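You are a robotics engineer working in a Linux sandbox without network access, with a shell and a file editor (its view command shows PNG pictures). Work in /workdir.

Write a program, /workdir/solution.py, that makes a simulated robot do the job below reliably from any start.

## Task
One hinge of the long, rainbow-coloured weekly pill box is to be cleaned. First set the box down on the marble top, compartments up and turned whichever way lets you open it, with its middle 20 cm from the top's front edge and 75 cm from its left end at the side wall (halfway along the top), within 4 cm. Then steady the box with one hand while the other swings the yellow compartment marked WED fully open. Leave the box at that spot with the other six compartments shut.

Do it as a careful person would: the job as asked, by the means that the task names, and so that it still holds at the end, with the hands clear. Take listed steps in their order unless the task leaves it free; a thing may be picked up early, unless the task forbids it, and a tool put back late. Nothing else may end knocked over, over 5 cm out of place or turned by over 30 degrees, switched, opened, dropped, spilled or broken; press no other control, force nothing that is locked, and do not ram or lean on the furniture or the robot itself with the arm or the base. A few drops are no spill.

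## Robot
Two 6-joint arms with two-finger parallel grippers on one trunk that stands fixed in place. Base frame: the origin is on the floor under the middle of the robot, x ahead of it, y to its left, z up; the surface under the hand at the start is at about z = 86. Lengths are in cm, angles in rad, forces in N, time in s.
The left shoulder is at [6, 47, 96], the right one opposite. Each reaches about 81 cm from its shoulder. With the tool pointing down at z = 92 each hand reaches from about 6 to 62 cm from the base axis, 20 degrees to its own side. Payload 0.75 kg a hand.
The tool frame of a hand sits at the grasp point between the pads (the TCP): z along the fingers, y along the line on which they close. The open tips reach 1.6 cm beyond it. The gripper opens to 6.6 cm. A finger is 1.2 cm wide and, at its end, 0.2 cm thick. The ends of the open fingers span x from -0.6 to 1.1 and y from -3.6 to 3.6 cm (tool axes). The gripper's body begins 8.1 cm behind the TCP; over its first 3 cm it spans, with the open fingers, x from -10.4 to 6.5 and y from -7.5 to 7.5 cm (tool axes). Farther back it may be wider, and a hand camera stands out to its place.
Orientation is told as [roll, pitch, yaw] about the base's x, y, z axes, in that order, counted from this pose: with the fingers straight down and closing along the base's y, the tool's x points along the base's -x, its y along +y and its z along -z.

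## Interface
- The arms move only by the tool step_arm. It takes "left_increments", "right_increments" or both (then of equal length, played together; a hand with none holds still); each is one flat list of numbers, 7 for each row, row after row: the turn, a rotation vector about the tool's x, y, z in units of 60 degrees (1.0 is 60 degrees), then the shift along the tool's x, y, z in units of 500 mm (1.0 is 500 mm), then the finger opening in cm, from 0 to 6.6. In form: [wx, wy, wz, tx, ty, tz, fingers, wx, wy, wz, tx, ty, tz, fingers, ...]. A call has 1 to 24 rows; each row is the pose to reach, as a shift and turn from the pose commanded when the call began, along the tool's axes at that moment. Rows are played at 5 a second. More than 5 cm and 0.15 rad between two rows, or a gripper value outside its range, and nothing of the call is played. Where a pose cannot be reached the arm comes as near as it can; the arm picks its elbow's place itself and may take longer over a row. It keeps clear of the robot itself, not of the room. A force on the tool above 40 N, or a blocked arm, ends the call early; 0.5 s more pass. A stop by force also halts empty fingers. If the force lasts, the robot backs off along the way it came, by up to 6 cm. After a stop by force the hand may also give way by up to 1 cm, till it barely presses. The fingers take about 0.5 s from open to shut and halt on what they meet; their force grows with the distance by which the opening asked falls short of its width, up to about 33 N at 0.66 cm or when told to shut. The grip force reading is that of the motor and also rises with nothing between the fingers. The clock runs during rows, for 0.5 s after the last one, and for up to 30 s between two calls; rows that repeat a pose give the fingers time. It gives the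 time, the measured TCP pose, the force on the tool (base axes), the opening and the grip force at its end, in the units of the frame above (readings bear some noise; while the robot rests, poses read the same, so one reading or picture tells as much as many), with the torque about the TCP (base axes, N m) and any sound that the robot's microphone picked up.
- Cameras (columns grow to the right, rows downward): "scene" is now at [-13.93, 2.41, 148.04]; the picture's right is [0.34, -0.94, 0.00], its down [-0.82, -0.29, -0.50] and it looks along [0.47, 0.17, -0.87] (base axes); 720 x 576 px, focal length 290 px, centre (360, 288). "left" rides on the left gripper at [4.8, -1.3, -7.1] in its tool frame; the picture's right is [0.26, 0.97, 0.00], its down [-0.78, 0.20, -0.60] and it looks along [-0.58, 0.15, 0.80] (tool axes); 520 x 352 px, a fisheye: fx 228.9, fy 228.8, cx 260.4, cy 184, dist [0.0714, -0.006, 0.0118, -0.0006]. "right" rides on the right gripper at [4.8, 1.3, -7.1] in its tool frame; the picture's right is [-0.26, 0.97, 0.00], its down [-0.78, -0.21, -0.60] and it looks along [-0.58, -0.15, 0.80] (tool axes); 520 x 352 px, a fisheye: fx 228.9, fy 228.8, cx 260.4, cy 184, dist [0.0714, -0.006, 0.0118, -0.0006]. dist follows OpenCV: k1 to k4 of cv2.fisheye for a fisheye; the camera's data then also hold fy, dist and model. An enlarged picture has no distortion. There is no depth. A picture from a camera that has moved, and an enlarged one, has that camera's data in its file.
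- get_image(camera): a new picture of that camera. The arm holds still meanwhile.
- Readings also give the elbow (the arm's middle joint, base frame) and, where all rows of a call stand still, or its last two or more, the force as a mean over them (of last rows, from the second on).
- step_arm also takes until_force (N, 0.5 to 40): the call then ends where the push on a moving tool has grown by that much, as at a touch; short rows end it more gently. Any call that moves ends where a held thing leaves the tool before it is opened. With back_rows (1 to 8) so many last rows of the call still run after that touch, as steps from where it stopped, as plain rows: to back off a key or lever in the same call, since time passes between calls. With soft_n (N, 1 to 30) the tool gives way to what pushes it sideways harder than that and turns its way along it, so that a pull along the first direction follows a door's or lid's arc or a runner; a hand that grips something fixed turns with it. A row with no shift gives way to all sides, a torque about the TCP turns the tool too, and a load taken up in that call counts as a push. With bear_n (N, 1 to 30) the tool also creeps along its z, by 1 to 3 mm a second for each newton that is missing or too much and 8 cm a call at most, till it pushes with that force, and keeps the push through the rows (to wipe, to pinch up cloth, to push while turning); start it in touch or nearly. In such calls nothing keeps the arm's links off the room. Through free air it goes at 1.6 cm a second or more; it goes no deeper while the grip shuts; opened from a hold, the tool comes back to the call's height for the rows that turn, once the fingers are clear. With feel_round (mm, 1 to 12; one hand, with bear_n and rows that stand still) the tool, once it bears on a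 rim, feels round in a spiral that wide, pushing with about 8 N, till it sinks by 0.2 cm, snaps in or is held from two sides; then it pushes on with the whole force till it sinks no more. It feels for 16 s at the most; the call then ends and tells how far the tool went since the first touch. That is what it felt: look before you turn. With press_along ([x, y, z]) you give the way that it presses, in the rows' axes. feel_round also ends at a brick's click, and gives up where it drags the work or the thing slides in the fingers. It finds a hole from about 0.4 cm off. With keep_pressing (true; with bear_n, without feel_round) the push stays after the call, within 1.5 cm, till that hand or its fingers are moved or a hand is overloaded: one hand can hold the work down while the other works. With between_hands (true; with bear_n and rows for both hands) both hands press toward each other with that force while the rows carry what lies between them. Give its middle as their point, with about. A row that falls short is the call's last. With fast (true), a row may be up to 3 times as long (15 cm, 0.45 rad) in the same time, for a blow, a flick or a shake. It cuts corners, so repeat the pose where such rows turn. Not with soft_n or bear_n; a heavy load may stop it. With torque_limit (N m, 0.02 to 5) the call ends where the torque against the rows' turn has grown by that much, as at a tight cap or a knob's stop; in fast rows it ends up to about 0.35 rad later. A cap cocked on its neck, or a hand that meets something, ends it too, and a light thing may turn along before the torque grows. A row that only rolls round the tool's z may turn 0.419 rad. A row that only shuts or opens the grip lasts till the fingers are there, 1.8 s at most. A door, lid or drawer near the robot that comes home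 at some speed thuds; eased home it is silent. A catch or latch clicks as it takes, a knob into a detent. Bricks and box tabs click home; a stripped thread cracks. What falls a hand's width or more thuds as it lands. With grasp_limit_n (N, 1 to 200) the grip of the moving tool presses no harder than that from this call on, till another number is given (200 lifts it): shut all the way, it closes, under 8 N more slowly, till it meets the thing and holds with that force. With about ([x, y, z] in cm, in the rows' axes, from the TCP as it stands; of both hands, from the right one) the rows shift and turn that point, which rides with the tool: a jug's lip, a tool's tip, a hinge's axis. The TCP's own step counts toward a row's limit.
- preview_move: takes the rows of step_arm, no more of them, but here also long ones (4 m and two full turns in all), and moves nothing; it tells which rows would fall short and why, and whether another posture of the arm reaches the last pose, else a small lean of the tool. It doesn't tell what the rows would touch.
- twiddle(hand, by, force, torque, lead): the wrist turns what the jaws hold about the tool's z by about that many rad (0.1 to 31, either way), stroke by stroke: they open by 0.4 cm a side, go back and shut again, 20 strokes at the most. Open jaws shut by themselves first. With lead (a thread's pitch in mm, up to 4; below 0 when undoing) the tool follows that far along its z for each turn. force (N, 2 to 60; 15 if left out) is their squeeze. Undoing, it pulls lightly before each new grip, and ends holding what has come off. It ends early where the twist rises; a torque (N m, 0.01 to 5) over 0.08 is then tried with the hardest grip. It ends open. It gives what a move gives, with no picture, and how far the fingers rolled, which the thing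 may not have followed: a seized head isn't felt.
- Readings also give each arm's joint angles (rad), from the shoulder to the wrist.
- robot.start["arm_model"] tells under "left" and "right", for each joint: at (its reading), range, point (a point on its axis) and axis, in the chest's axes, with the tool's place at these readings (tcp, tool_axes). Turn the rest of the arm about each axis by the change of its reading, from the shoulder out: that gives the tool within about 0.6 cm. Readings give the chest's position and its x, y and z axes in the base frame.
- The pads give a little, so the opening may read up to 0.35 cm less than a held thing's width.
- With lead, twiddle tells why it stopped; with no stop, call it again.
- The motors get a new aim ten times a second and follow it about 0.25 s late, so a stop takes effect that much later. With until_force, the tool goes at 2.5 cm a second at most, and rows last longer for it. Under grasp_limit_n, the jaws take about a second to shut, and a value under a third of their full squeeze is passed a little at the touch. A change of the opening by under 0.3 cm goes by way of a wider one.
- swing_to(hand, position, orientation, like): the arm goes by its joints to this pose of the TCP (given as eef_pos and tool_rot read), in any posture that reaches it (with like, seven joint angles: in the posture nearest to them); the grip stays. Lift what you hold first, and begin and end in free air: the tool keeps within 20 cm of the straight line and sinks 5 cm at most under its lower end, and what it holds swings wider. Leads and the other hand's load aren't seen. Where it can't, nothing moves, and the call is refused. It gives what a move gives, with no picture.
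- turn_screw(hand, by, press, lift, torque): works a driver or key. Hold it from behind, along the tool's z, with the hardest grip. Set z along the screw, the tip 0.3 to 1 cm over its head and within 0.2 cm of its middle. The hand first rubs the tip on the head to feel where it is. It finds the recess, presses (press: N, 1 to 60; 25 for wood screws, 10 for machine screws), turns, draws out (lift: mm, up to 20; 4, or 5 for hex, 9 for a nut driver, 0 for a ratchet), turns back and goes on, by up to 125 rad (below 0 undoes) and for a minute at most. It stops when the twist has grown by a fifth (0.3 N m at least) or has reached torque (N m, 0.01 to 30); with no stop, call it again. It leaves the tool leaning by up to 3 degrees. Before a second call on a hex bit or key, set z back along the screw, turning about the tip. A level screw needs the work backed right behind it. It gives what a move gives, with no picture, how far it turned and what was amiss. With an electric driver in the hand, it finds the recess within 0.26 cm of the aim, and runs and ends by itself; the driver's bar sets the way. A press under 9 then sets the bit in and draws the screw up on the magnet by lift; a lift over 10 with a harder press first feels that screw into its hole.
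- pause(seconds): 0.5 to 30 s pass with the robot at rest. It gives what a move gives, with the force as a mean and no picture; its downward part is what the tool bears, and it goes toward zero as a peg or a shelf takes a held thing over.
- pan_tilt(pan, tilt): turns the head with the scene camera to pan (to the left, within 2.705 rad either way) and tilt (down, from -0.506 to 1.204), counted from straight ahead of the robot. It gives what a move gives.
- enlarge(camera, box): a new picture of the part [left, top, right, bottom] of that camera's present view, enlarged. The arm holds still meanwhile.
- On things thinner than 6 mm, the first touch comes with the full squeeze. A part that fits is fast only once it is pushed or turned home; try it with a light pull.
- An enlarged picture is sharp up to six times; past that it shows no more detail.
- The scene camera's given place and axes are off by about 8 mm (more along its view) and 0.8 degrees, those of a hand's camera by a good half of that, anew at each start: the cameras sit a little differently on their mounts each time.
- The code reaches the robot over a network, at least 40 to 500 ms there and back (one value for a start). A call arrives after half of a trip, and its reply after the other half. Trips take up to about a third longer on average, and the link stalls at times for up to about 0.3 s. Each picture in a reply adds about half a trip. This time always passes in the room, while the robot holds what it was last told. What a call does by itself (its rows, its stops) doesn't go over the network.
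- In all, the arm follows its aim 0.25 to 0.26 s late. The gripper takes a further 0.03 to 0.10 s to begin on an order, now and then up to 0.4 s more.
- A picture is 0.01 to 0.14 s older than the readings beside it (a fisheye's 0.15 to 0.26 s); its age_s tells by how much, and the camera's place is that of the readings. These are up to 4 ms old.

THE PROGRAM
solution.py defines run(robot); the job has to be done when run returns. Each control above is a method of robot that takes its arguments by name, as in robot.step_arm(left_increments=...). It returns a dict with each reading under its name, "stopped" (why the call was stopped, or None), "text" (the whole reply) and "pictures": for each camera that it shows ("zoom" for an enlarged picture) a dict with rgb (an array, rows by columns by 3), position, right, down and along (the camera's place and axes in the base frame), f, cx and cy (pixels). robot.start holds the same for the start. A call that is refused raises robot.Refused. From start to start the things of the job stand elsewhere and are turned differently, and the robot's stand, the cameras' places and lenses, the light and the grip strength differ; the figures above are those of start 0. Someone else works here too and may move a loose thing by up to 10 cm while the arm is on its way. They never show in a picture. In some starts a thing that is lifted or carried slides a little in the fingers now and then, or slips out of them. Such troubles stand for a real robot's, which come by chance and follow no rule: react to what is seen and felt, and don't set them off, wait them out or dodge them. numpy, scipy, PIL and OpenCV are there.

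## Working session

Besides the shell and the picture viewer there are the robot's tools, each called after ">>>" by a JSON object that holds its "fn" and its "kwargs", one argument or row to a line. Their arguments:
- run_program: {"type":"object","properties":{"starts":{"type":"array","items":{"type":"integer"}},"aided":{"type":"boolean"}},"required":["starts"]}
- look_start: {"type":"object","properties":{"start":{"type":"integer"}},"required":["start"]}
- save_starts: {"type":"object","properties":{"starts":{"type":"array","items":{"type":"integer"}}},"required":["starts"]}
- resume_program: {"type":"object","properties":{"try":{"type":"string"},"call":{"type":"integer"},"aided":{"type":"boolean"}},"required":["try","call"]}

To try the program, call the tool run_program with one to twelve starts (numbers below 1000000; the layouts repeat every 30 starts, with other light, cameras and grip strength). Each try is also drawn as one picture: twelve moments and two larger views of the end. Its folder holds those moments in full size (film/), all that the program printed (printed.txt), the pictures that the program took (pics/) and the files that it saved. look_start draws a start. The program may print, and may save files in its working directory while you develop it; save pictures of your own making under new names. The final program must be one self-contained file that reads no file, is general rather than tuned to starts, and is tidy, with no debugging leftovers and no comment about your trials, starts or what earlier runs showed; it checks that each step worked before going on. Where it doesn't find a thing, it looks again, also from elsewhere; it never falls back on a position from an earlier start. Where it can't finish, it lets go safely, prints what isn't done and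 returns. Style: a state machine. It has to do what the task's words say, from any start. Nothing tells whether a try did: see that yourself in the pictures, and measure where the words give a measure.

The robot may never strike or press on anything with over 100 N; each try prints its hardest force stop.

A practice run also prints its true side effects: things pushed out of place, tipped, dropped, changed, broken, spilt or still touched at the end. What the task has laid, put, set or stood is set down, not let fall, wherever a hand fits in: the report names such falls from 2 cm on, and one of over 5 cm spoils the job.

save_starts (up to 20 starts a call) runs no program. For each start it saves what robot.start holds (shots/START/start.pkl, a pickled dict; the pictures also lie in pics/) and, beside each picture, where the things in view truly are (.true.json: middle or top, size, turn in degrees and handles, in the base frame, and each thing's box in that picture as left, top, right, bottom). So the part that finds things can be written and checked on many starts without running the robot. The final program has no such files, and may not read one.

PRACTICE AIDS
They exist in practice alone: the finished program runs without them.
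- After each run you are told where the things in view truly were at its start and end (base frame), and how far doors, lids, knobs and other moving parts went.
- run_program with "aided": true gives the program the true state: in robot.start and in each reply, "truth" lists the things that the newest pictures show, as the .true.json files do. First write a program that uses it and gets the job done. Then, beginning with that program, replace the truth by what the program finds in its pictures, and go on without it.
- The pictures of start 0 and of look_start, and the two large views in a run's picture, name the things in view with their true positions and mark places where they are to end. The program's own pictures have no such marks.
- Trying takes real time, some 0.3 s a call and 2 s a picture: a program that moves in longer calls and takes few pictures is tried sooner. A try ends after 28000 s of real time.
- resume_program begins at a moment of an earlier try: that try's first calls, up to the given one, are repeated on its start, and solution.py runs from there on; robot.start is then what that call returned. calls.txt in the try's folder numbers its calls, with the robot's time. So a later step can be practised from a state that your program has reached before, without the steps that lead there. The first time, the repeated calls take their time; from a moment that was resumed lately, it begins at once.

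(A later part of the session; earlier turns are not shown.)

>>> {"fn": "run_program", "kwargs": {
  "starts": [20,21,22,23,24,25,26,27,28,29],
  "aided": false
}}

```text
start 20: the program ran to its end; ended at 143 s after 71 calls; force stops 0; side effects: none; picture: runs/019_start20/film.png
truly, at the start (base frame, cm): pill box middle [38.8, 1.7, 87.1], turned 166.0 degrees; marble top top [58.5, -10.0, 86.0], turned -90.0 degrees; flip middle [41.3, 1.2, 88.4], turned to -0.0 degrees (shut 0.0, open 125.0); flip middle [31.3, 3.7, 88.4], turned to -0.0 degrees (shut 0.0, open 125.0); flip middle [33.8, 3.1, 88.4], turned to -0.0 degrees (shut 0.0, open 125.0); flip middle [36.3, 2.4, 88.4], turned to -0.0 degrees (shut 0.0, open 125.0); flip middle [43.9, 0.5, 88.4], turned to -0.0 degrees (shut 0.0, open 125.0); flip middle [38.8, 1.8, 88.4], turned to -0.0 degrees (shut 0.0, open 125.0); flip middle [46.4, -0.1, 88.4], turned to -0.0 degrees (shut 0.0, open 125.0); sponge middle [57.0, -32.0, 87.6]; plastic cup middle [59.0, -45.0, 91.0], turned -90.0 degrees; bud vase middle [73.0, -30.0, 93.5], turned -90.0 degrees; toothbrush middle [74.5, -11.0, 86.8], turned -87.0 degrees; squeegee middle [62.0, 10.0, 87.2], turned -90.0 degrees
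truly, at the end (base frame, cm): pill box middle [42.4, -10.0, 87.1], turned -162.0 degrees; marble top top [58.5, -10.0, 86.0], turned -90.0 degrees; flip middle [45.9, -12.5, 90.1], turned to 125.0 degrees (shut 0.0, open 125.0); flip middle [34.9, -12.4, 88.4], turned to -0.0 degrees (shut 0.0, open 125.0); flip middle [37.4, -11.6, 88.4], turned to -0.0 degrees (shut 0.0, open 125.0); flip middle [39.9, -10.8, 88.4], turned to -0.0 degrees (shut 0.0, open 125.0); flip middle [42.3, -10.0, 88.4], turned to -0.0 degrees (shut 0.0, open 125.0); flip middle [47.3, -8.3, 88.4], turned to -0.0 degrees (shut 0.0, open 125.0); flip middle [49.8, -7.5, 88.4], turned to -0.0 degrees (shut 0.0, open 125.0); sponge middle [57.0, -32.0, 87.6]; plastic cup middle [59.0, -45.0, 91.0], turned -90.0 degrees
truly, parts that move: flip turns from 0 (shut) to 125 (open) degrees: -0 at the start, -0 to -0 on the way, -0 at the end; flip turns from 0 (shut) to 125 (open) degrees: -0 at the start, -0 to -0 on the way, -0 at the end; flip turns from 0 (shut) to 125 (open) degrees: -0 at the start, -0 to -0 on the way, -0 at the end; flip turns from 0 (shut) to 125 (open) degrees: -0 at the start, -0 to -0 on the way, -0 at the end; flip turns from 0 (shut) to 125 (open) degrees: -0 at the start, -0 to -0 on the way, -0 at the end; flip turns from 0 (shut) to 125 (open) degrees: -0 at the start, -0 to -0 on the way, -0 at the end; flip turns from 0 (shut) to 125 (open) degrees: -0 at the start, -0 to -0 on the way, -0 at the end; left cupboard door turns from 0 (shut) to 105 (open) degrees: 0 at the start, 0 to 0 on the way, 0 at the end
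The box lies on its spot with WED fully open and the other lids shut.

start 21: the program ran to its end; ended at 233 s after 94 calls; force stops 0; side effects: none; picture: runs/019_start21/film.png
truly, at the start (base frame, cm): pill box middle [39.4, 8.2, 87.1], turned 161.0 degrees; marble top top [58.5, -10.0, 86.0], turned -90.0 degrees; flip middle [41.9, 7.4, 88.4], turned to -0.0 degrees (shut 0.0, open 125.0); flip middle [34.5, 10.0, 88.4], turned to -0.0 degrees (shut 0.0, open 125.0); flip middle [32.1, 10.8, 88.4], turned to -0.0 degrees (shut 0.0, open 125.0); flip middle [37.0, 9.1, 88.4], turned to -0.0 degrees (shut 0.0, open 125.0); flip middle [39.4, 8.3, 88.4], turned to -0.0 degrees (shut 0.0, open 125.0); flip middle [44.4, 6.6, 88.4], turned to -0.0 degrees (shut 0.0, open 125.0); flip middle [46.8, 5.8, 88.4], turned to -0.0 degrees (shut 0.0, open 125.0); squeegee middle [62.0, 10.0, 87.2], turned -90.0 degrees; sponge middle [57.0, -32.0, 87.6]; top left drawer middle [47.6, 42.5, 69.3], slid to -0.0 (shut 0.0, open 42.0); microfibre cloth middle [66.1, 45.9, 86.3]; toothbrush middle [74.5, -11.0, 86.8], turned -87.0 degrees
truly, at the end (base frame, cm): pill box middle [42.7, -9.8, 87.1], turned -163.0 degrees; marble top top [58.5, -10.0, 86.0], turned -90.0 degrees; flip middle [46.2, -12.4, 90.1], turned to 124.9 degrees (shut 0.0, open 125.0); flip middle [35.2, -12.0, 88.4], turned to -0.0 degrees (shut 0.0, open 125.0); flip middle [37.7, -11.3, 88.4], turned to -0.0 degrees (shut 0.0, open 125.0); flip middle [40.2, -10.5, 88.4], turned to -0.0 degrees (shut 0.0, open 125.0); flip middle [42.7, -9.8, 88.4], turned to -0.0 degrees (shut 0.0, open 125.0); flip middle [47.7, -8.3, 88.4], turned to -0.0 degrees (shut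 0.0, open 125.0); flip middle [50.2, -7.5, 88.4], turned to -0.0 degrees (shut 0.0, open 125.0); sponge middle [57.0, -32.0, 87.6]; plastic cup middle [59.0, -45.0, 91.0], turned -90.0 degrees
truly, parts that move: flip turns from 0 (shut) to 125 (open) degrees: -0 at the start, -0 to -0 on the way, -0 at the end; flip turns from 0 (shut) to 125 (open) degrees: -0 at the start, -0 to -0 on the way, -0 at the end; flip turns from 0 (shut) to 125 (open) degrees: -0 at the start, -0 to -0 on the way, -0 at the end; flip turns from 0 (shut) to 125 (open) degrees: -0 at the start, -0 to -0 on the way, -0 at the end; flip turns from 0 (shut) to 125 (open) degrees: -0 at the start, -0 to -0 on the way, -0 at the end; flip turns from 0 (shut) to 125 (open) degrees: -0 at the start, -0 to -0 on the way, -0 at the end; flip turns from 0 (shut) to 125 (open) degrees: -0 at the start, -0 to -0 on the way, -0 at the end; top left drawer slides from 0 (shut) to 420 (open) mm: -0 at the start, -0 to -0 on the way, -0 at the end
The box lies on its spot with WED fully open and the other lids shut.

start 22: the program ran to its end; ended at 205 s after 103 calls; force stops 0; side effects: none; picture: runs/019_start22/film.png
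truly, at the start (base frame, cm): pill box middle [40.1, 10.4, 87.1], turned -67.0 degrees; marble top top [58.5, 0.0, 86.0], turned -90.0 degrees; flip middle [39.0, 12.7, 88.4], turned to -0.0 degrees (shut 0.0, open 125.0); flip middle [36.9, 17.5, 88.4], turned to -0.0 degrees (shut 0.0, open 125.0); flip middle [38.0, 15.1, 88.4], turned to -0.0 degrees (shut 0.0, open 125.0); flip middle [40.0, 10.4, 88.4], turned to -0.0 degrees (shut 0.0, open 125.0); flip middle [41.0, 8.0, 88.4], turned to -0.0 degrees (shut 0.0, open 125.0); flip middle [43.1, 3.2, 88.4], turned to -0.0 degrees (shut 0.0, open 125.0); flip middle [42.1, 5.6, 88.4], turned to -0.0 degrees (shut 0.0, open 125.0); squeegee middle [62.0, 20.0, 87.2], turned -90.0 degrees; sponge middle [57.0, -22.0, 87.6]
truly, at the end (base frame, cm): pill box middle [42.7, 0.0, 87.1], turned -170.0 degrees; marble top top [58.5, 0.0, 86.0], turned -90.0 degrees; flip middle [45.8, -2.9, 90.1], turned to 124.9 degrees (shut 0.0, open 125.0); flip middle [35.0, -1.2, 88.4], turned to -0.0 degrees (shut 0.0, open 125.0); flip middle [37.6, -0.7, 88.4], turned to -0.0 degrees (shut 0.0, open 125.0); flip middle [40.1, -0.3, 88.4], turned to -0.0 degrees (shut 0.0, open 125.0); sponge middle [57.0, -22.0, 87.6]; flip middle [42.7, 0.1, 88.4], turned to -0.0 degrees (shut 0.0, open 125.0); plastic cup middle [59.0, -35.0, 91.0], turned -90.0 degrees; flip middle [47.8, 1.0, 88.4], turned to -0.0 degrees (shut 0.0, open 125.0); flip middle [50.4, 1.4, 88.4], turned to -0.0 degrees (shut 0.0, open 125.0); squeegee middle [62.0, 20.0, 87.2], turned -90.0 degrees
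truly, parts that move: flip turns from 0 (shut) to 125 (open) degrees: -0 at the start, -0 to -0 on the way, -0 at the end; flip turns from 0 (shut) to 125 (open) degrees: -0 at the start, -0 to -0 on the way, -0 at the end; flip turns from 0 (shut) to 125 (open) degrees: -0 at the start, -0 to -0 on the way, -0 at the end; flip turns from 0 (shut) to 125 (open) degrees: -0 at the start, -0 to -0 on the way, -0 at the end; flip turns from 0 (shut) to 125 (open) degrees: -0 at the start, -0 to -0 on the way, -0 at the end; flip turns from 0 (shut) to 125 (open) degrees: -0 at the start, -0 to -0 on the way, -0 at the end; flip turns from 0 (shut) to 125 (open) degrees: -0 at the start, -0 to -0 on the way, -0 at the end; left cupboard door turns from 0 (shut) to 105 (open) degrees: 0 at the start, 0 to 0 on the way, 0 at the end
Could not pick the box up: the left arm was stopped: stopped in row 6 (left hand): the held thing left the tool; the commanded pose is now the measured one
The box lies on its spot with WED fully open and the other lids shut.

start 23: the program ran to its end; ended at 201 s after 94 calls; force stops 0; side effects: none; picture: runs/019_start23/film.png
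truly, at the start (base frame, cm): pill box middle [39.0, 9.0, 87.1], turned 169.0 degrees; marble top top [58.5, -10.0, 86.0], turned -90.0 degrees; flip middle [41.6, 8.6, 88.4], turned to -0.0 degrees (shut 0.0, open 125.0); flip middle [31.4, 10.6, 88.4], turned to -0.0 degrees (shut 0.0, open 125.0); flip middle [33.9, 10.1, 88.4], turned to -0.0 degrees (shut 0.0, open 125.0); flip middle [36.5, 9.6, 88.4], turned to -0.0 degrees (shut 0.0, open 125.0); flip middle [39.0, 9.1, 88.4], turned to -0.0 degrees (shut 0.0, open 125.0); flip middle [44.1, 8.1, 88.4], turned to -0.0 degrees (shut 0.0, open 125.0); flip middle [46.7, 7.6, 88.4], turned to -0.0 degrees (shut 0.0, open 125.0); sponge middle [57.0, -32.0, 87.6]; squeegee middle [62.0, 10.0, 87.2], turned -90.0 degrees; plastic cup middle [59.0, -45.0, 91.0], turned -90.0 degrees; toothbrush middle [74.5, -11.0, 86.8], turned -87.0 degrees
truly, at the end (base frame, cm): pill box middle [42.4, -10.0, 87.1], turned -168.0 degrees; marble top top [58.5, -10.0, 86.0], turned -90.0 degrees; flip middle [45.6, -12.8, 90.1], turned to 125.0 degrees (shut 0.0, open 125.0); flip middle [34.7, -11.6, 88.4], turned to -0.0 degrees (shut 0.0, open 125.0); flip middle [37.3, -11.0, 88.4], turned to -0.0 degrees (shut 0.0, open 125.0); flip middle [39.8, -10.5, 88.4], turned to -0.0 degrees (shut 0.0, open 125.0); flip middle [42.4, -9.9, 88.4], turned to -0.0 degrees (shut 0.0, open 125.0); flip middle [47.5, -8.9, 88.4], turned to -0.0 degrees (shut 0.0, open 125.0); flip middle [50.0, -8.3, 88.4], turned to -0.0 degrees (shut 0.0, open 125.0); sponge middle [57.0, -32.0, 87.6]; plastic cup middle [59.0, -45.0, 91.0], turned -90.0 degrees; top left drawer middle [47.6, 42.5, 69.3], slid to -0.0 (shut 0.0, open 42.0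)
truly, parts that move: flip turns from 0 (shut) to 125 (open) degrees: -0 at the start, -0 to -0 on the way, -0 at the end; flip turns from 0 (shut) to 125 (open) degrees: -0 at the start, -0 to -0 on the way, -0 at the end; flip turns from 0 (shut) to 125 (open) degrees: -0 at the start, -0 to -0 on the way, -0 at the end; flip turns from 0 (shut) to 125 (open) degrees: -0 at the start, -0 to -0 on the way, -0 at the end; flip turns from 0 (shut) to 125 (open) degrees: -0 at the start, -0 to -0 on the way, -0 at the end; flip turns from 0 (shut) to 125 (open) degrees: -0 at the start, -0 to -0 on the way, -0 at the end; flip turns from 0 (shut) to 125 (open) degrees: -0 at the start, -0 to -0 on the way, -0 at the end; top left drawer slides from 0 (shut) to 420 (open) mm: -0 at the start, -0 to -0 on the way, -0 at the end
The box lies on its spot with WED fully open and the other lids shut.

start 24: the program ran to its end; ended at 137 s after 71 calls; force stops 0; side effects: none; picture: runs/019_start24/film.png
truly, at the start (base frame, cm): pill box middle [38.3, 5.1, 87.1], turned -103.0 degrees; marble top top [58.5, -10.0, 86.0], turned -90.0 degrees; flip middle [38.8, 7.6, 88.4], turned to -0.0 degrees (shut 0.0, open 125.0); flip middle [40.0, 12.7, 88.4], turned to -0.0 degrees (shut 0.0, open 125.0); flip middle [39.4, 10.2, 88.4], turned to -0.0 degrees (shut 0.0, open 125.0); flip middle [36.4, -2.5, 88.4], turned to -0.0 degrees (shut 0.0, open 125.0); flip middle [38.2, 5.1, 88.4], turned to -0.0 degrees (shut 0.0, open 125.0); flip middle [37.0, 0.1, 88.4], turned to -0.0 degrees (shut 0.0, open 125.0); flip middle [37.6, 2.6, 88.4], turned to -0.0 degrees (shut 0.0, open 125.0); squeegee middle [62.0, 10.0, 87.2], turned -90.0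 degrees; sponge middle [57.0, -32.0, 87.6]
truly, at the end (base frame, cm): pill box middle [42.1, -10.1, 87.1], turned -171.0 degrees; marble top top [58.5, -10.0, 86.0], turned -90.0 degrees; flip middle [45.2, -13.1, 90.1], turned to 125.0 degrees (shut 0.0, open 125.0); flip middle [34.4, -11.3, 88.4], turned to -0.0 degrees (shut 0.0, open 125.0); flip middle [37.0, -10.8, 88.4], turned to -0.0 degrees (shut 0.0, open 125.0); flip middle [39.5, -10.4, 88.4], turned to -0.0 degrees (shut 0.0, open 125.0); flip middle [42.1, -10.0, 88.4], turned to -0.0 degrees (shut 0.0, open 125.0); flip middle [47.2, -9.2, 88.4], turned to -0.0 degrees (shut 0.0, open 125.0); flip middle [49.8, -8.8, 88.4], turned to -0.0 degrees (shut 0.0, open 125.0); sponge middle [57.0, -32.0, 87.6]; plastic cup middle [59.0, -45.0, 91.0], turned -90.0 degrees; top left drawer middle [47.6, 42.5, 69.3], slid to -0.0 (shut 0.0, open 42.0); squeegee middle [62.0, 10.0, 87.2], turned -90.0 degrees
truly, parts that move: flip turns from 0 (shut) to 125 (open) degrees: -0 at the start, -0 to -0 on the way, -0 at the end; flip turns from 0 (shut) to 125 (open) degrees: -0 at the start, -0 to -0 on the way, -0 at the end; flip turns from 0 (shut) to 125 (open) degrees: -0 at the start, -0 to -0 on the way, -0 at the end; flip turns from 0 (shut) to 125 (open) degrees: -0 at the start, -0 to -0 on the way, -0 at the end; flip turns from 0 (shut) to 125 (open) degrees: -0 at the start, -0 to -0 on the way, -0 at the end; flip turns from 0 (shut) to 125 (open) degrees: -0 at the start, -0 to -0 on the way, -0 at the end; flip turns from 0 (shut) to 125 (open) degrees: -0 at the start, -0 to -0 on the way, -0 at the end; top left drawer slides from 0 (shut) to 420 (open) mm: -0 at the start, -0 to -0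 on the way, -0 at the end
The box lies on its spot with WED fully open and the other lids shut.

start 25: the program ran to its end; ended at 139 s after 71 calls; force stops 0; side effects: none; picture: runs/019_start25/film.png
truly, at the start (base frame, cm): pill box middle [38.8, 8.0, 87.1], turned -99.0 degrees; marble top top [58.5, -10.0, 86.0], turned -90.0 degrees; flip middle [39.1, 10.6, 88.4], turned to -0.0 degrees (shut 0.0, open 125.0); flip middle [37.4, 0.3, 88.4], turned to -0.0 degrees (shut 0.0, open 125.0); flip middle [40.0, 15.7, 88.4], turned to -0.0 degrees (shut 0.0, open 125.0); flip middle [37.9, 2.9, 88.4], turned to -0.0 degrees (shut 0.0, open 125.0); flip middle [39.6, 13.1, 88.4], turned to -0.0 degrees (shut 0.0, open 125.0); flip middle [38.3, 5.5, 88.4], turned to -0.0 degrees (shut 0.0, open 125.0); flip middle [38.7, 8.0, 88.4], turned to -0.0 degrees (shut 0.0, open 125.0); squeegee middle [62.0, 10.0, 87.2], turned -90.0 degrees; microfibre cloth middle [66.1, 45.9, 86.3]; top left drawer middle [47.6, 42.5, 69.3], slid to -0.0 (shut 0.0, open 42.0); sponge middle [57.0, -32.0, 87.6]
truly, at the end (base frame, cm): pill box middle [43.0, -9.4, 87.1], turned -160.0 degrees; marble top top [58.5, -10.0, 86.0], turned -90.0 degrees; flip middle [46.6, -11.7, 90.1], turned to 125.0 degrees (shut 0.0, open 125.0); flip middle [35.6, -12.1, 88.4], turned to -0.0 degrees (shut 0.0, open 125.0); flip middle [38.1, -11.2, 88.4], turned to -0.0 degrees (shut 0.0, open 125.0); flip middle [40.5, -10.3, 88.4], turned to -0.0 degrees (shut 0.0, open 125.0); flip middle [42.9, -9.3, 88.4], turned to -0.0 degrees (shut 0.0, open 125.0); flip middle [47.8, -7.5, 88.4], turned to -0.0 degrees (shut 0.0, open 125.0); sponge middle [57.0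, -32.0, 87.6]; flip middle [50.2, -6.6, 88.4], turned to -0.0 degrees (shut 0.0, open 125.0); plastic cup middle [59.0, -45.0, 91.0], turned -90.0 degrees; top left drawer middle [47.6, 42.5, 69.3], slid to -0.0 (shut 0.0, open 42.0)
truly, parts that move: flip turns from 0 (shut) to 125 (open) degrees: -0 at the start, -0 to -0 on the way, -0 at the end; flip turns from 0 (shut) to 125 (open) degrees: -0 at the start, -0 to -0 on the way, -0 at the end; flip turns from 0 (shut) to 125 (open) degrees: -0 at the start, -0 to -0 on the way, -0 at the end; flip turns from 0 (shut) to 125 (open) degrees: -0 at the start, -0 to -0 on the way, -0 at the end; flip turns from 0 (shut) to 125 (open) degrees: -0 at the start, -0 to -0 on the way, -0 at the end; flip turns from 0 (shut) to 125 (open) degrees: -0 at the start, -0 to -0 on the way, -0 at the end; flip turns from 0 (shut) to 125 (open) degrees: -0 at the start, -0 to -0 on the way, -0 at the end; top left drawer slides from 0 (shut) to 420 (open) mm: -0 at the start, -0 to -0 on the way, -0 at the end
The box lies on its spot with WED fully open and the other lids shut.

start 26: the program ran to its end; ended at 187 s after 97 calls; force stops 0; side effects: none; picture: runs/019_start26/film.png
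truly, at the start (base frame, cm): pill box middle [40.8, 1.0, 87.1], turned 32.0 degrees; marble top top [58.5, -10.0, 86.0], turned -90.0 degrees; flip middle [38.6, -0.5, 88.4], turned to -0.0 degrees (shut 0.0, open 125.0); flip middle [34.2, -3.2, 88.4], turned to -0.0 degrees (shut 0.0, open 125.0); flip middle [36.4, -1.8, 88.4], turned to -0.0 degrees (shut 0.0, open 125.0); flip middle [40.9, 0.9, 88.4], turned to -0.0 degrees (shut 0.0, open 125.0); flip middle [43.1, 2.3, 88.4], turned to -0.0 degrees (shut 0.0, open 125.0); flip middle [45.3, 3.7, 88.4], turned to -0.0 degrees (shut 0.0, open 125.0); flip middle [47.5, 5.1, 88.4], turned to -0.0 degrees (shut 0.0, open 125.0); sponge middle [57.0, -32.0, 87.6]; squeegee middle [62.0, 10.0, 87.2], turned -90.0 degrees
truly, at the end (base frame, cm): pill box middle [43.1, -10.5, 87.1], turned -166.0 degrees; marble top top [58.5, -10.0, 86.0], turned -90.0 degrees; flip middle [46.5, -13.2, 90.1], turned to 124.9 degrees (shut 0.0, open 125.0); flip middle [35.5, -12.3, 88.4], turned to -0.0 degrees (shut 0.0, open 125.0); flip middle [38.1, -11.7, 88.4], turned to -0.0 degrees (shut 0.0, open 125.0); flip middle [40.6, -11.1, 88.4], turned to -0.0 degrees (shut 0.0, open 125.0); flip middle [43.1, -10.4, 88.4], turned to -0.0 degrees (shut 0.0, open 125.0); flip middle [48.2, -9.2, 88.4], turned to -0.0 degrees (shut 0.0, open 125.0); flip middle [50.7, -8.6, 88.4], turned to -0.0 degrees (shut 0.0, open 125.0); sponge middle [57.0, -32.0, 87.6]; plastic cup middle [59.0, -45.0, 91.0], turned -90.0 degrees; top left drawer middle [47.6, 42.5, 69.3], slid to -0.0 (shut 0.0, open 42.0)
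truly, parts that move: flip turns from 0 (shut) to 125 (open) degrees: -0 at the start, -0 to -0 on the way, -0 at the end; flip turns from 0 (shut) to 125 (open) degrees: -0 at the start, -0 to -0 on the way, -0 at the end; flip turns from 0 (shut) to 125 (open) degrees: -0 at the start, -0 to -0 on the way, -0 at the end; flip turns from 0 (shut) to 125 (open) degrees: -0 at the start, -0 to -0 on the way, -0 at the end; flip turns from 0 (shut) to 125 (open) degrees: -0 at the start, -0 to -0 on the way, -0 at the end; flip turns from 0 (shut) to 125 (open) degrees: -0 at the start, -0 to -0 on the way, -0 at the end; flip turns from 0 (shut) to 125 (open) degrees: -0 at the start, -0 to -0 on the way, -0 at the end; top left drawer slides from 0 (shut) to 420 (open) mm: -0 at the start, -0 to -0 on the way, -0 at the end
Could not carry the box: the right arm was stopped: stopped in row 9 (right hand): the held thing left the tool; the commanded pose is now the measured one
The box lies on its spot with WED fully open and the other lids shut.

start 27: the program ran to its end; ended at 137 s after 73 calls; force stops 0; side effects: none; picture: runs/019_start27/film.png
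truly, at the start (base frame, cm): pill box middle [39.0, 9.3, 87.1], turned -160.0 degrees; marble top top [58.5, -10.0, 86.0], turned -90.0 degrees; flip middle [41.4, 10.3, 88.4], turned to -0.0 degrees (shut 0.0, open 125.0); flip middle [31.6, 6.7, 88.4], turned to -0.0 degrees (shut 0.0, open 125.0); flip middle [34.1, 7.6, 88.4], turned to -0.0 degrees (shut 0.0, open 125.0); flip middle [36.5, 8.5, 88.4], turned to -0.0 degrees (shut 0.0, open 125.0); flip middle [39.0, 9.4, 88.4], turned to -0.0 degrees (shut 0.0, open 125.0); flip middle [43.8, 11.2, 88.4], turned to -0.0 degrees (shut 0.0, open 125.0); flip middle [46.3, 12.1, 88.4], turned to -0.0 degrees (shut 0.0, open 125.0); sponge middle [57.0, -32.0, 87.6]; squeegee middle [62.0, 10.0, 87.2], turned -90.0 degrees; toothbrush middle [74.5, -11.0, 86.8], turned -87.0 degrees
truly, at the end (base frame, cm): pill box middle [42.3, -9.5, 87.1], turned -158.0 degrees; marble top top [58.5, -10.0, 86.0], turned -90.0 degrees; flip middle [46.0, -11.7, 90.1], turned to 125.0 degrees (shut 0.0, open 125.0); flip middle [35.1, -12.3, 88.4], turned to -0.0 degrees (shut 0.0, open 125.0); flip middle [37.5, -11.4, 88.4], turned to -0.0 degrees (shut 0.0, open 125.0); flip middle [39.9, -10.4, 88.4], turned to -0.0 degrees (shut 0.0, open 125.0); flip middle [42.3, -9.4, 88.4], turned to -0.0 degrees (shut 0.0, open 125.0); flip middle [47.1, -7.5, 88.4], turned to -0.0 degrees (shut 0.0, open 125.0); flip middle [49.6, -6.6, 88.4], turned to -0.0 degrees (shut 0.0, open 125.0); sponge middle [57.0, -32.0, 87.6]; plastic cup middle [59.0, -45.0, 91.0], turned -90.0 degrees
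truly, parts that move: flip turns from 0 (shut) to 125 (open) degrees: -0 at the start, -0 to -0 on the way, -0 at the end; flip turns from 0 (shut) to 125 (open) degrees: -0 at the start, -0 to -0 on the way, -0 at the end; flip turns from 0 (shut) to 125 (open) degrees: -0 at the start, -0 to -0 on the way, -0 at the end; flip turns from 0 (shut) to 125 (open) degrees: -0 at the start, -0 to -0 on the way, -0 at the end; flip turns from 0 (shut) to 125 (open) degrees: -0 at the start, -0 to -0 on the way, -0 at the end; flip turns from 0 (shut) to 125 (open) degrees: -0 at the start, -0 to -0 on the way, -0 at the end; flip turns from 0 (shut) to 125 (open) degrees: -0 at the start, -0 to -0 on the way, -0 at the end; top left drawer slides from 0 (shut) to 420 (open) mm: -0 at the start, -0 to -0 on the way, -0 at the end
The box lies on its spot with WED fully open and the other lids shut.

start 28: the program ran to its end; ended at 174 s after 88 calls; force stops 0; side effects: none; picture: runs/019_start28/film.png
truly, at the start (base frame, cm): pill box middle [38.0, 4.1, 87.1], turned -21.0 degrees; marble top top [58.5, -10.0, 86.0], turned -90.0 degrees; flip middle [35.5, 4.9, 88.4], turned to -0.0 degrees (shut 0.0, open 125.0); flip middle [30.7, 6.8, 88.4], turned to -0.0 degrees (shut 0.0, open 125.0); flip middle [33.1, 5.8, 88.4], turned to -0.0 degrees (shut 0.0, open 125.0); flip middle [38.0, 4.0, 88.4], turned to -0.0 degrees (shut 0.0, open 125.0); flip middle [40.4, 3.1, 88.4], turned to -0.0 degrees (shut 0.0, open 125.0); flip middle [42.8, 2.2, 88.4], turned to -0.0 degrees (shut 0.0, open 125.0); flip middle [45.3, 1.3, 88.4], turned to -0.0 degrees (shut 0.0, open 125.0); squeegee middle [62.0, 10.0, 87.2], turned -90.0 degrees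; sponge middle [57.0, -32.0, 87.6]
truly, at the end (base frame, cm): pill box middle [42.6, -8.8, 87.1], turned -161.0 degrees; marble top top [58.5, -10.0, 86.0], turned -90.0 degrees; flip middle [46.1, -11.2, 90.1], turned to 124.9 degrees (shut 0.0, open 125.0); flip middle [35.2, -11.3, 88.4], turned to -0.0 degrees (shut 0.0, open 125.0); flip middle [37.6, -10.4, 88.4], turned to -0.0 degrees (shut 0.0, open 125.0); flip middle [40.1, -9.6, 88.4], turned to -0.0 degrees (shut 0.0, open 125.0); flip middle [42.5, -8.7, 88.4], turned to -0.0 degrees (shut 0.0, open 125.0); flip middle [47.4, -7.0, 88.4], turned to -0.0 degrees (shut 0.0, open 125.0); sponge middle [57.0, -32.0, 87.6]; flip middle [49.9, -6.2, 88.4], turned to -0.0 degrees (shut 0.0, open 125.0); plastic cup middle [59.0, -45.0, 91.0], turned -90.0 degrees; top left drawer middle [47.6, 42.5, 69.3], slid to -0.0 (shut 0.0, open 42.0); squeegee middle [62.0, 10.0, 87.2], turned -90.0 degrees
truly, parts that move: flip turns from 0 (shut) to 125 (open) degrees: -0 at the start, -0 to -0 on the way, -0 at the end; flip turns from 0 (shut) to 125 (open) degrees: -0 at the start, -0 to -0 on the way, -0 at the end; flip turns from 0 (shut) to 125 (open) degrees: -0 at the start, -0 to -0 on the way, -0 at the end; flip turns from 0 (shut) to 125 (open) degrees: -0 at the start, -0 to -0 on the way, -0 at the end; flip turns from 0 (shut) to 125 (open) degrees: -0 at the start, -0 to -0 on the way, -0 at the end; flip turns from 0 (shut) to 125 (open) degrees: -0 at the start, -0 to -0 on the way, -0 at the end; flip turns from 0 (shut) to 125 (open) degrees: -0 at the start, -0 to -0 on the way, -0 at the end; top left drawer slides from 0 (shut) to 420 (open) mm: -0 at the start, -0 to -0 on the way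, -0 at the end
The box lies on its spot with WED fully open and the other lids shut.

start 29: the program ran to its end; ended at 134 s after 79 calls; force stops 0; side effects: none; picture: runs/019_start29/film.png
truly, at the start (base frame, cm): pill box middle [40.3, 0.0, 87.1], turned 56.0 degrees; marble top top [58.5, -10.0, 86.0], turned -90.0 degrees; flip middle [38.9, -2.2, 88.4], turned to -0.0 degrees (shut 0.0, open 125.0); flip middle [44.8, 6.4, 88.4], turned to -0.0 degrees (shut 0.0, open 125.0); flip middle [43.3, 4.2, 88.4], turned to -0.0 degrees (shut 0.0, open 125.0); flip middle [41.8, 2.1, 88.4], turned to -0.0 degrees (shut 0.0, open 125.0); flip middle [40.4, -0.1, 88.4], turned to -0.0 degrees (shut 0.0, open 125.0); flip middle [37.5, -4.4, 88.4], turned to -0.0 degrees (shut 0.0, open 125.0); flip middle [36.0, -6.5, 88.4], turned to -0.0 degrees (shut 0.0, open 125.0); sponge middle [57.0, -32.0, 87.6]; squeegee middle [62.0, 10.0, 87.2], turned -90.0 degrees; plastic cup middle [59.0, -45.0, 91.0], turned -90.0 degrees; bud vase middle [73.0, -30.0, 93.5], turned -90.0 degrees
truly, at the end (base frame, cm): pill box middle [43.1, -10.3, 87.1], turned -165.0 degrees; marble top top [58.5, -10.0, 86.0], turned -90.0 degrees; flip middle [46.5, -12.9, 90.1], turned to 125.0 degrees (shut 0.0, open 125.0); flip middle [35.5, -12.3, 88.4], turned to -0.0 degrees (shut 0.0, open 125.0); flip middle [38.0, -11.6, 88.4], turned to -0.0 degrees (shut 0.0, open 125.0); flip middle [40.5, -10.9, 88.4], turned to -0.0 degrees (shut 0.0, open 125.0); flip middle [43.0, -10.2, 88.4], turned to -0.0 degrees (shut 0.0, open 125.0); flip middle [48.1, -8.9, 88.4], turned to -0.0 degrees (shut 0.0, open 125.0); flip middle [50.6, -8.2, 88.4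], turned to -0.0 degrees (shut 0.0, open 125.0); sponge middle [57.0, -32.0, 87.6]; plastic cup middle [59.0, -45.0, 91.0], turned -90.0 degrees; top left drawer middle [47.6, 42.5, 69.3], slid to -0.0 (shut 0.0, open 42.0)
truly, parts that move: flip turns from 0 (shut) to 125 (open) degrees: -0 at the start, -0 to -0 on the way, -0 at the end; flip turns from 0 (shut) to 125 (open) degrees: -0 at the start, -0 to -0 on the way, -0 at the end; flip turns from 0 (shut) to 125 (open) degrees: -0 at the start, -0 to -0 on the way, -0 at the end; flip turns from 0 (shut) to 125 (open) degrees: -0 at the start, -0 to -0 on the way, -0 at the end; flip turns from 0 (shut) to 125 (open) degrees: -0 at the start, -0 to -0 on the way, -0 at the end; flip turns from 0 (shut) to 125 (open) degrees: -0 at the start, -0 to -0 on the way, -0 at the end; flip turns from 0 (shut) to 125 (open) degrees: -0 at the start, -0 to -0 on the way, -0 at the end; top left drawer slides from 0 (shut) to 420 (open) mm: -0 at the start, -0 to -0 on the way, -0 at the end
The box lies on its spot with WED fully open and the other lids shut.
```

```bash
cd /workdir/runs; python3 - <<'E'
import glob
from PIL import Image
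ims=[Image.open(sorted(glob.glob(f'019_start{s}/pics/*_zoom.png'))[-1]).convert('RGB') for s in range(20,30)]
z=sorted(glob.glob('019_start22/pics/*_zoom.png'))
ims+=[Image.open(z[-6]).convert('RGB'),Image.open(z[-2]).convert('RGB')]
m=Image.new('RGB',(1440,864))
for k,i in enumerate(ims):
    i.thumbnail((360,288)); m.paste(i,((k%4)*360,(k//4)*288))
m.save('/tmp/m.png')
E
```

```text
(no output)
```

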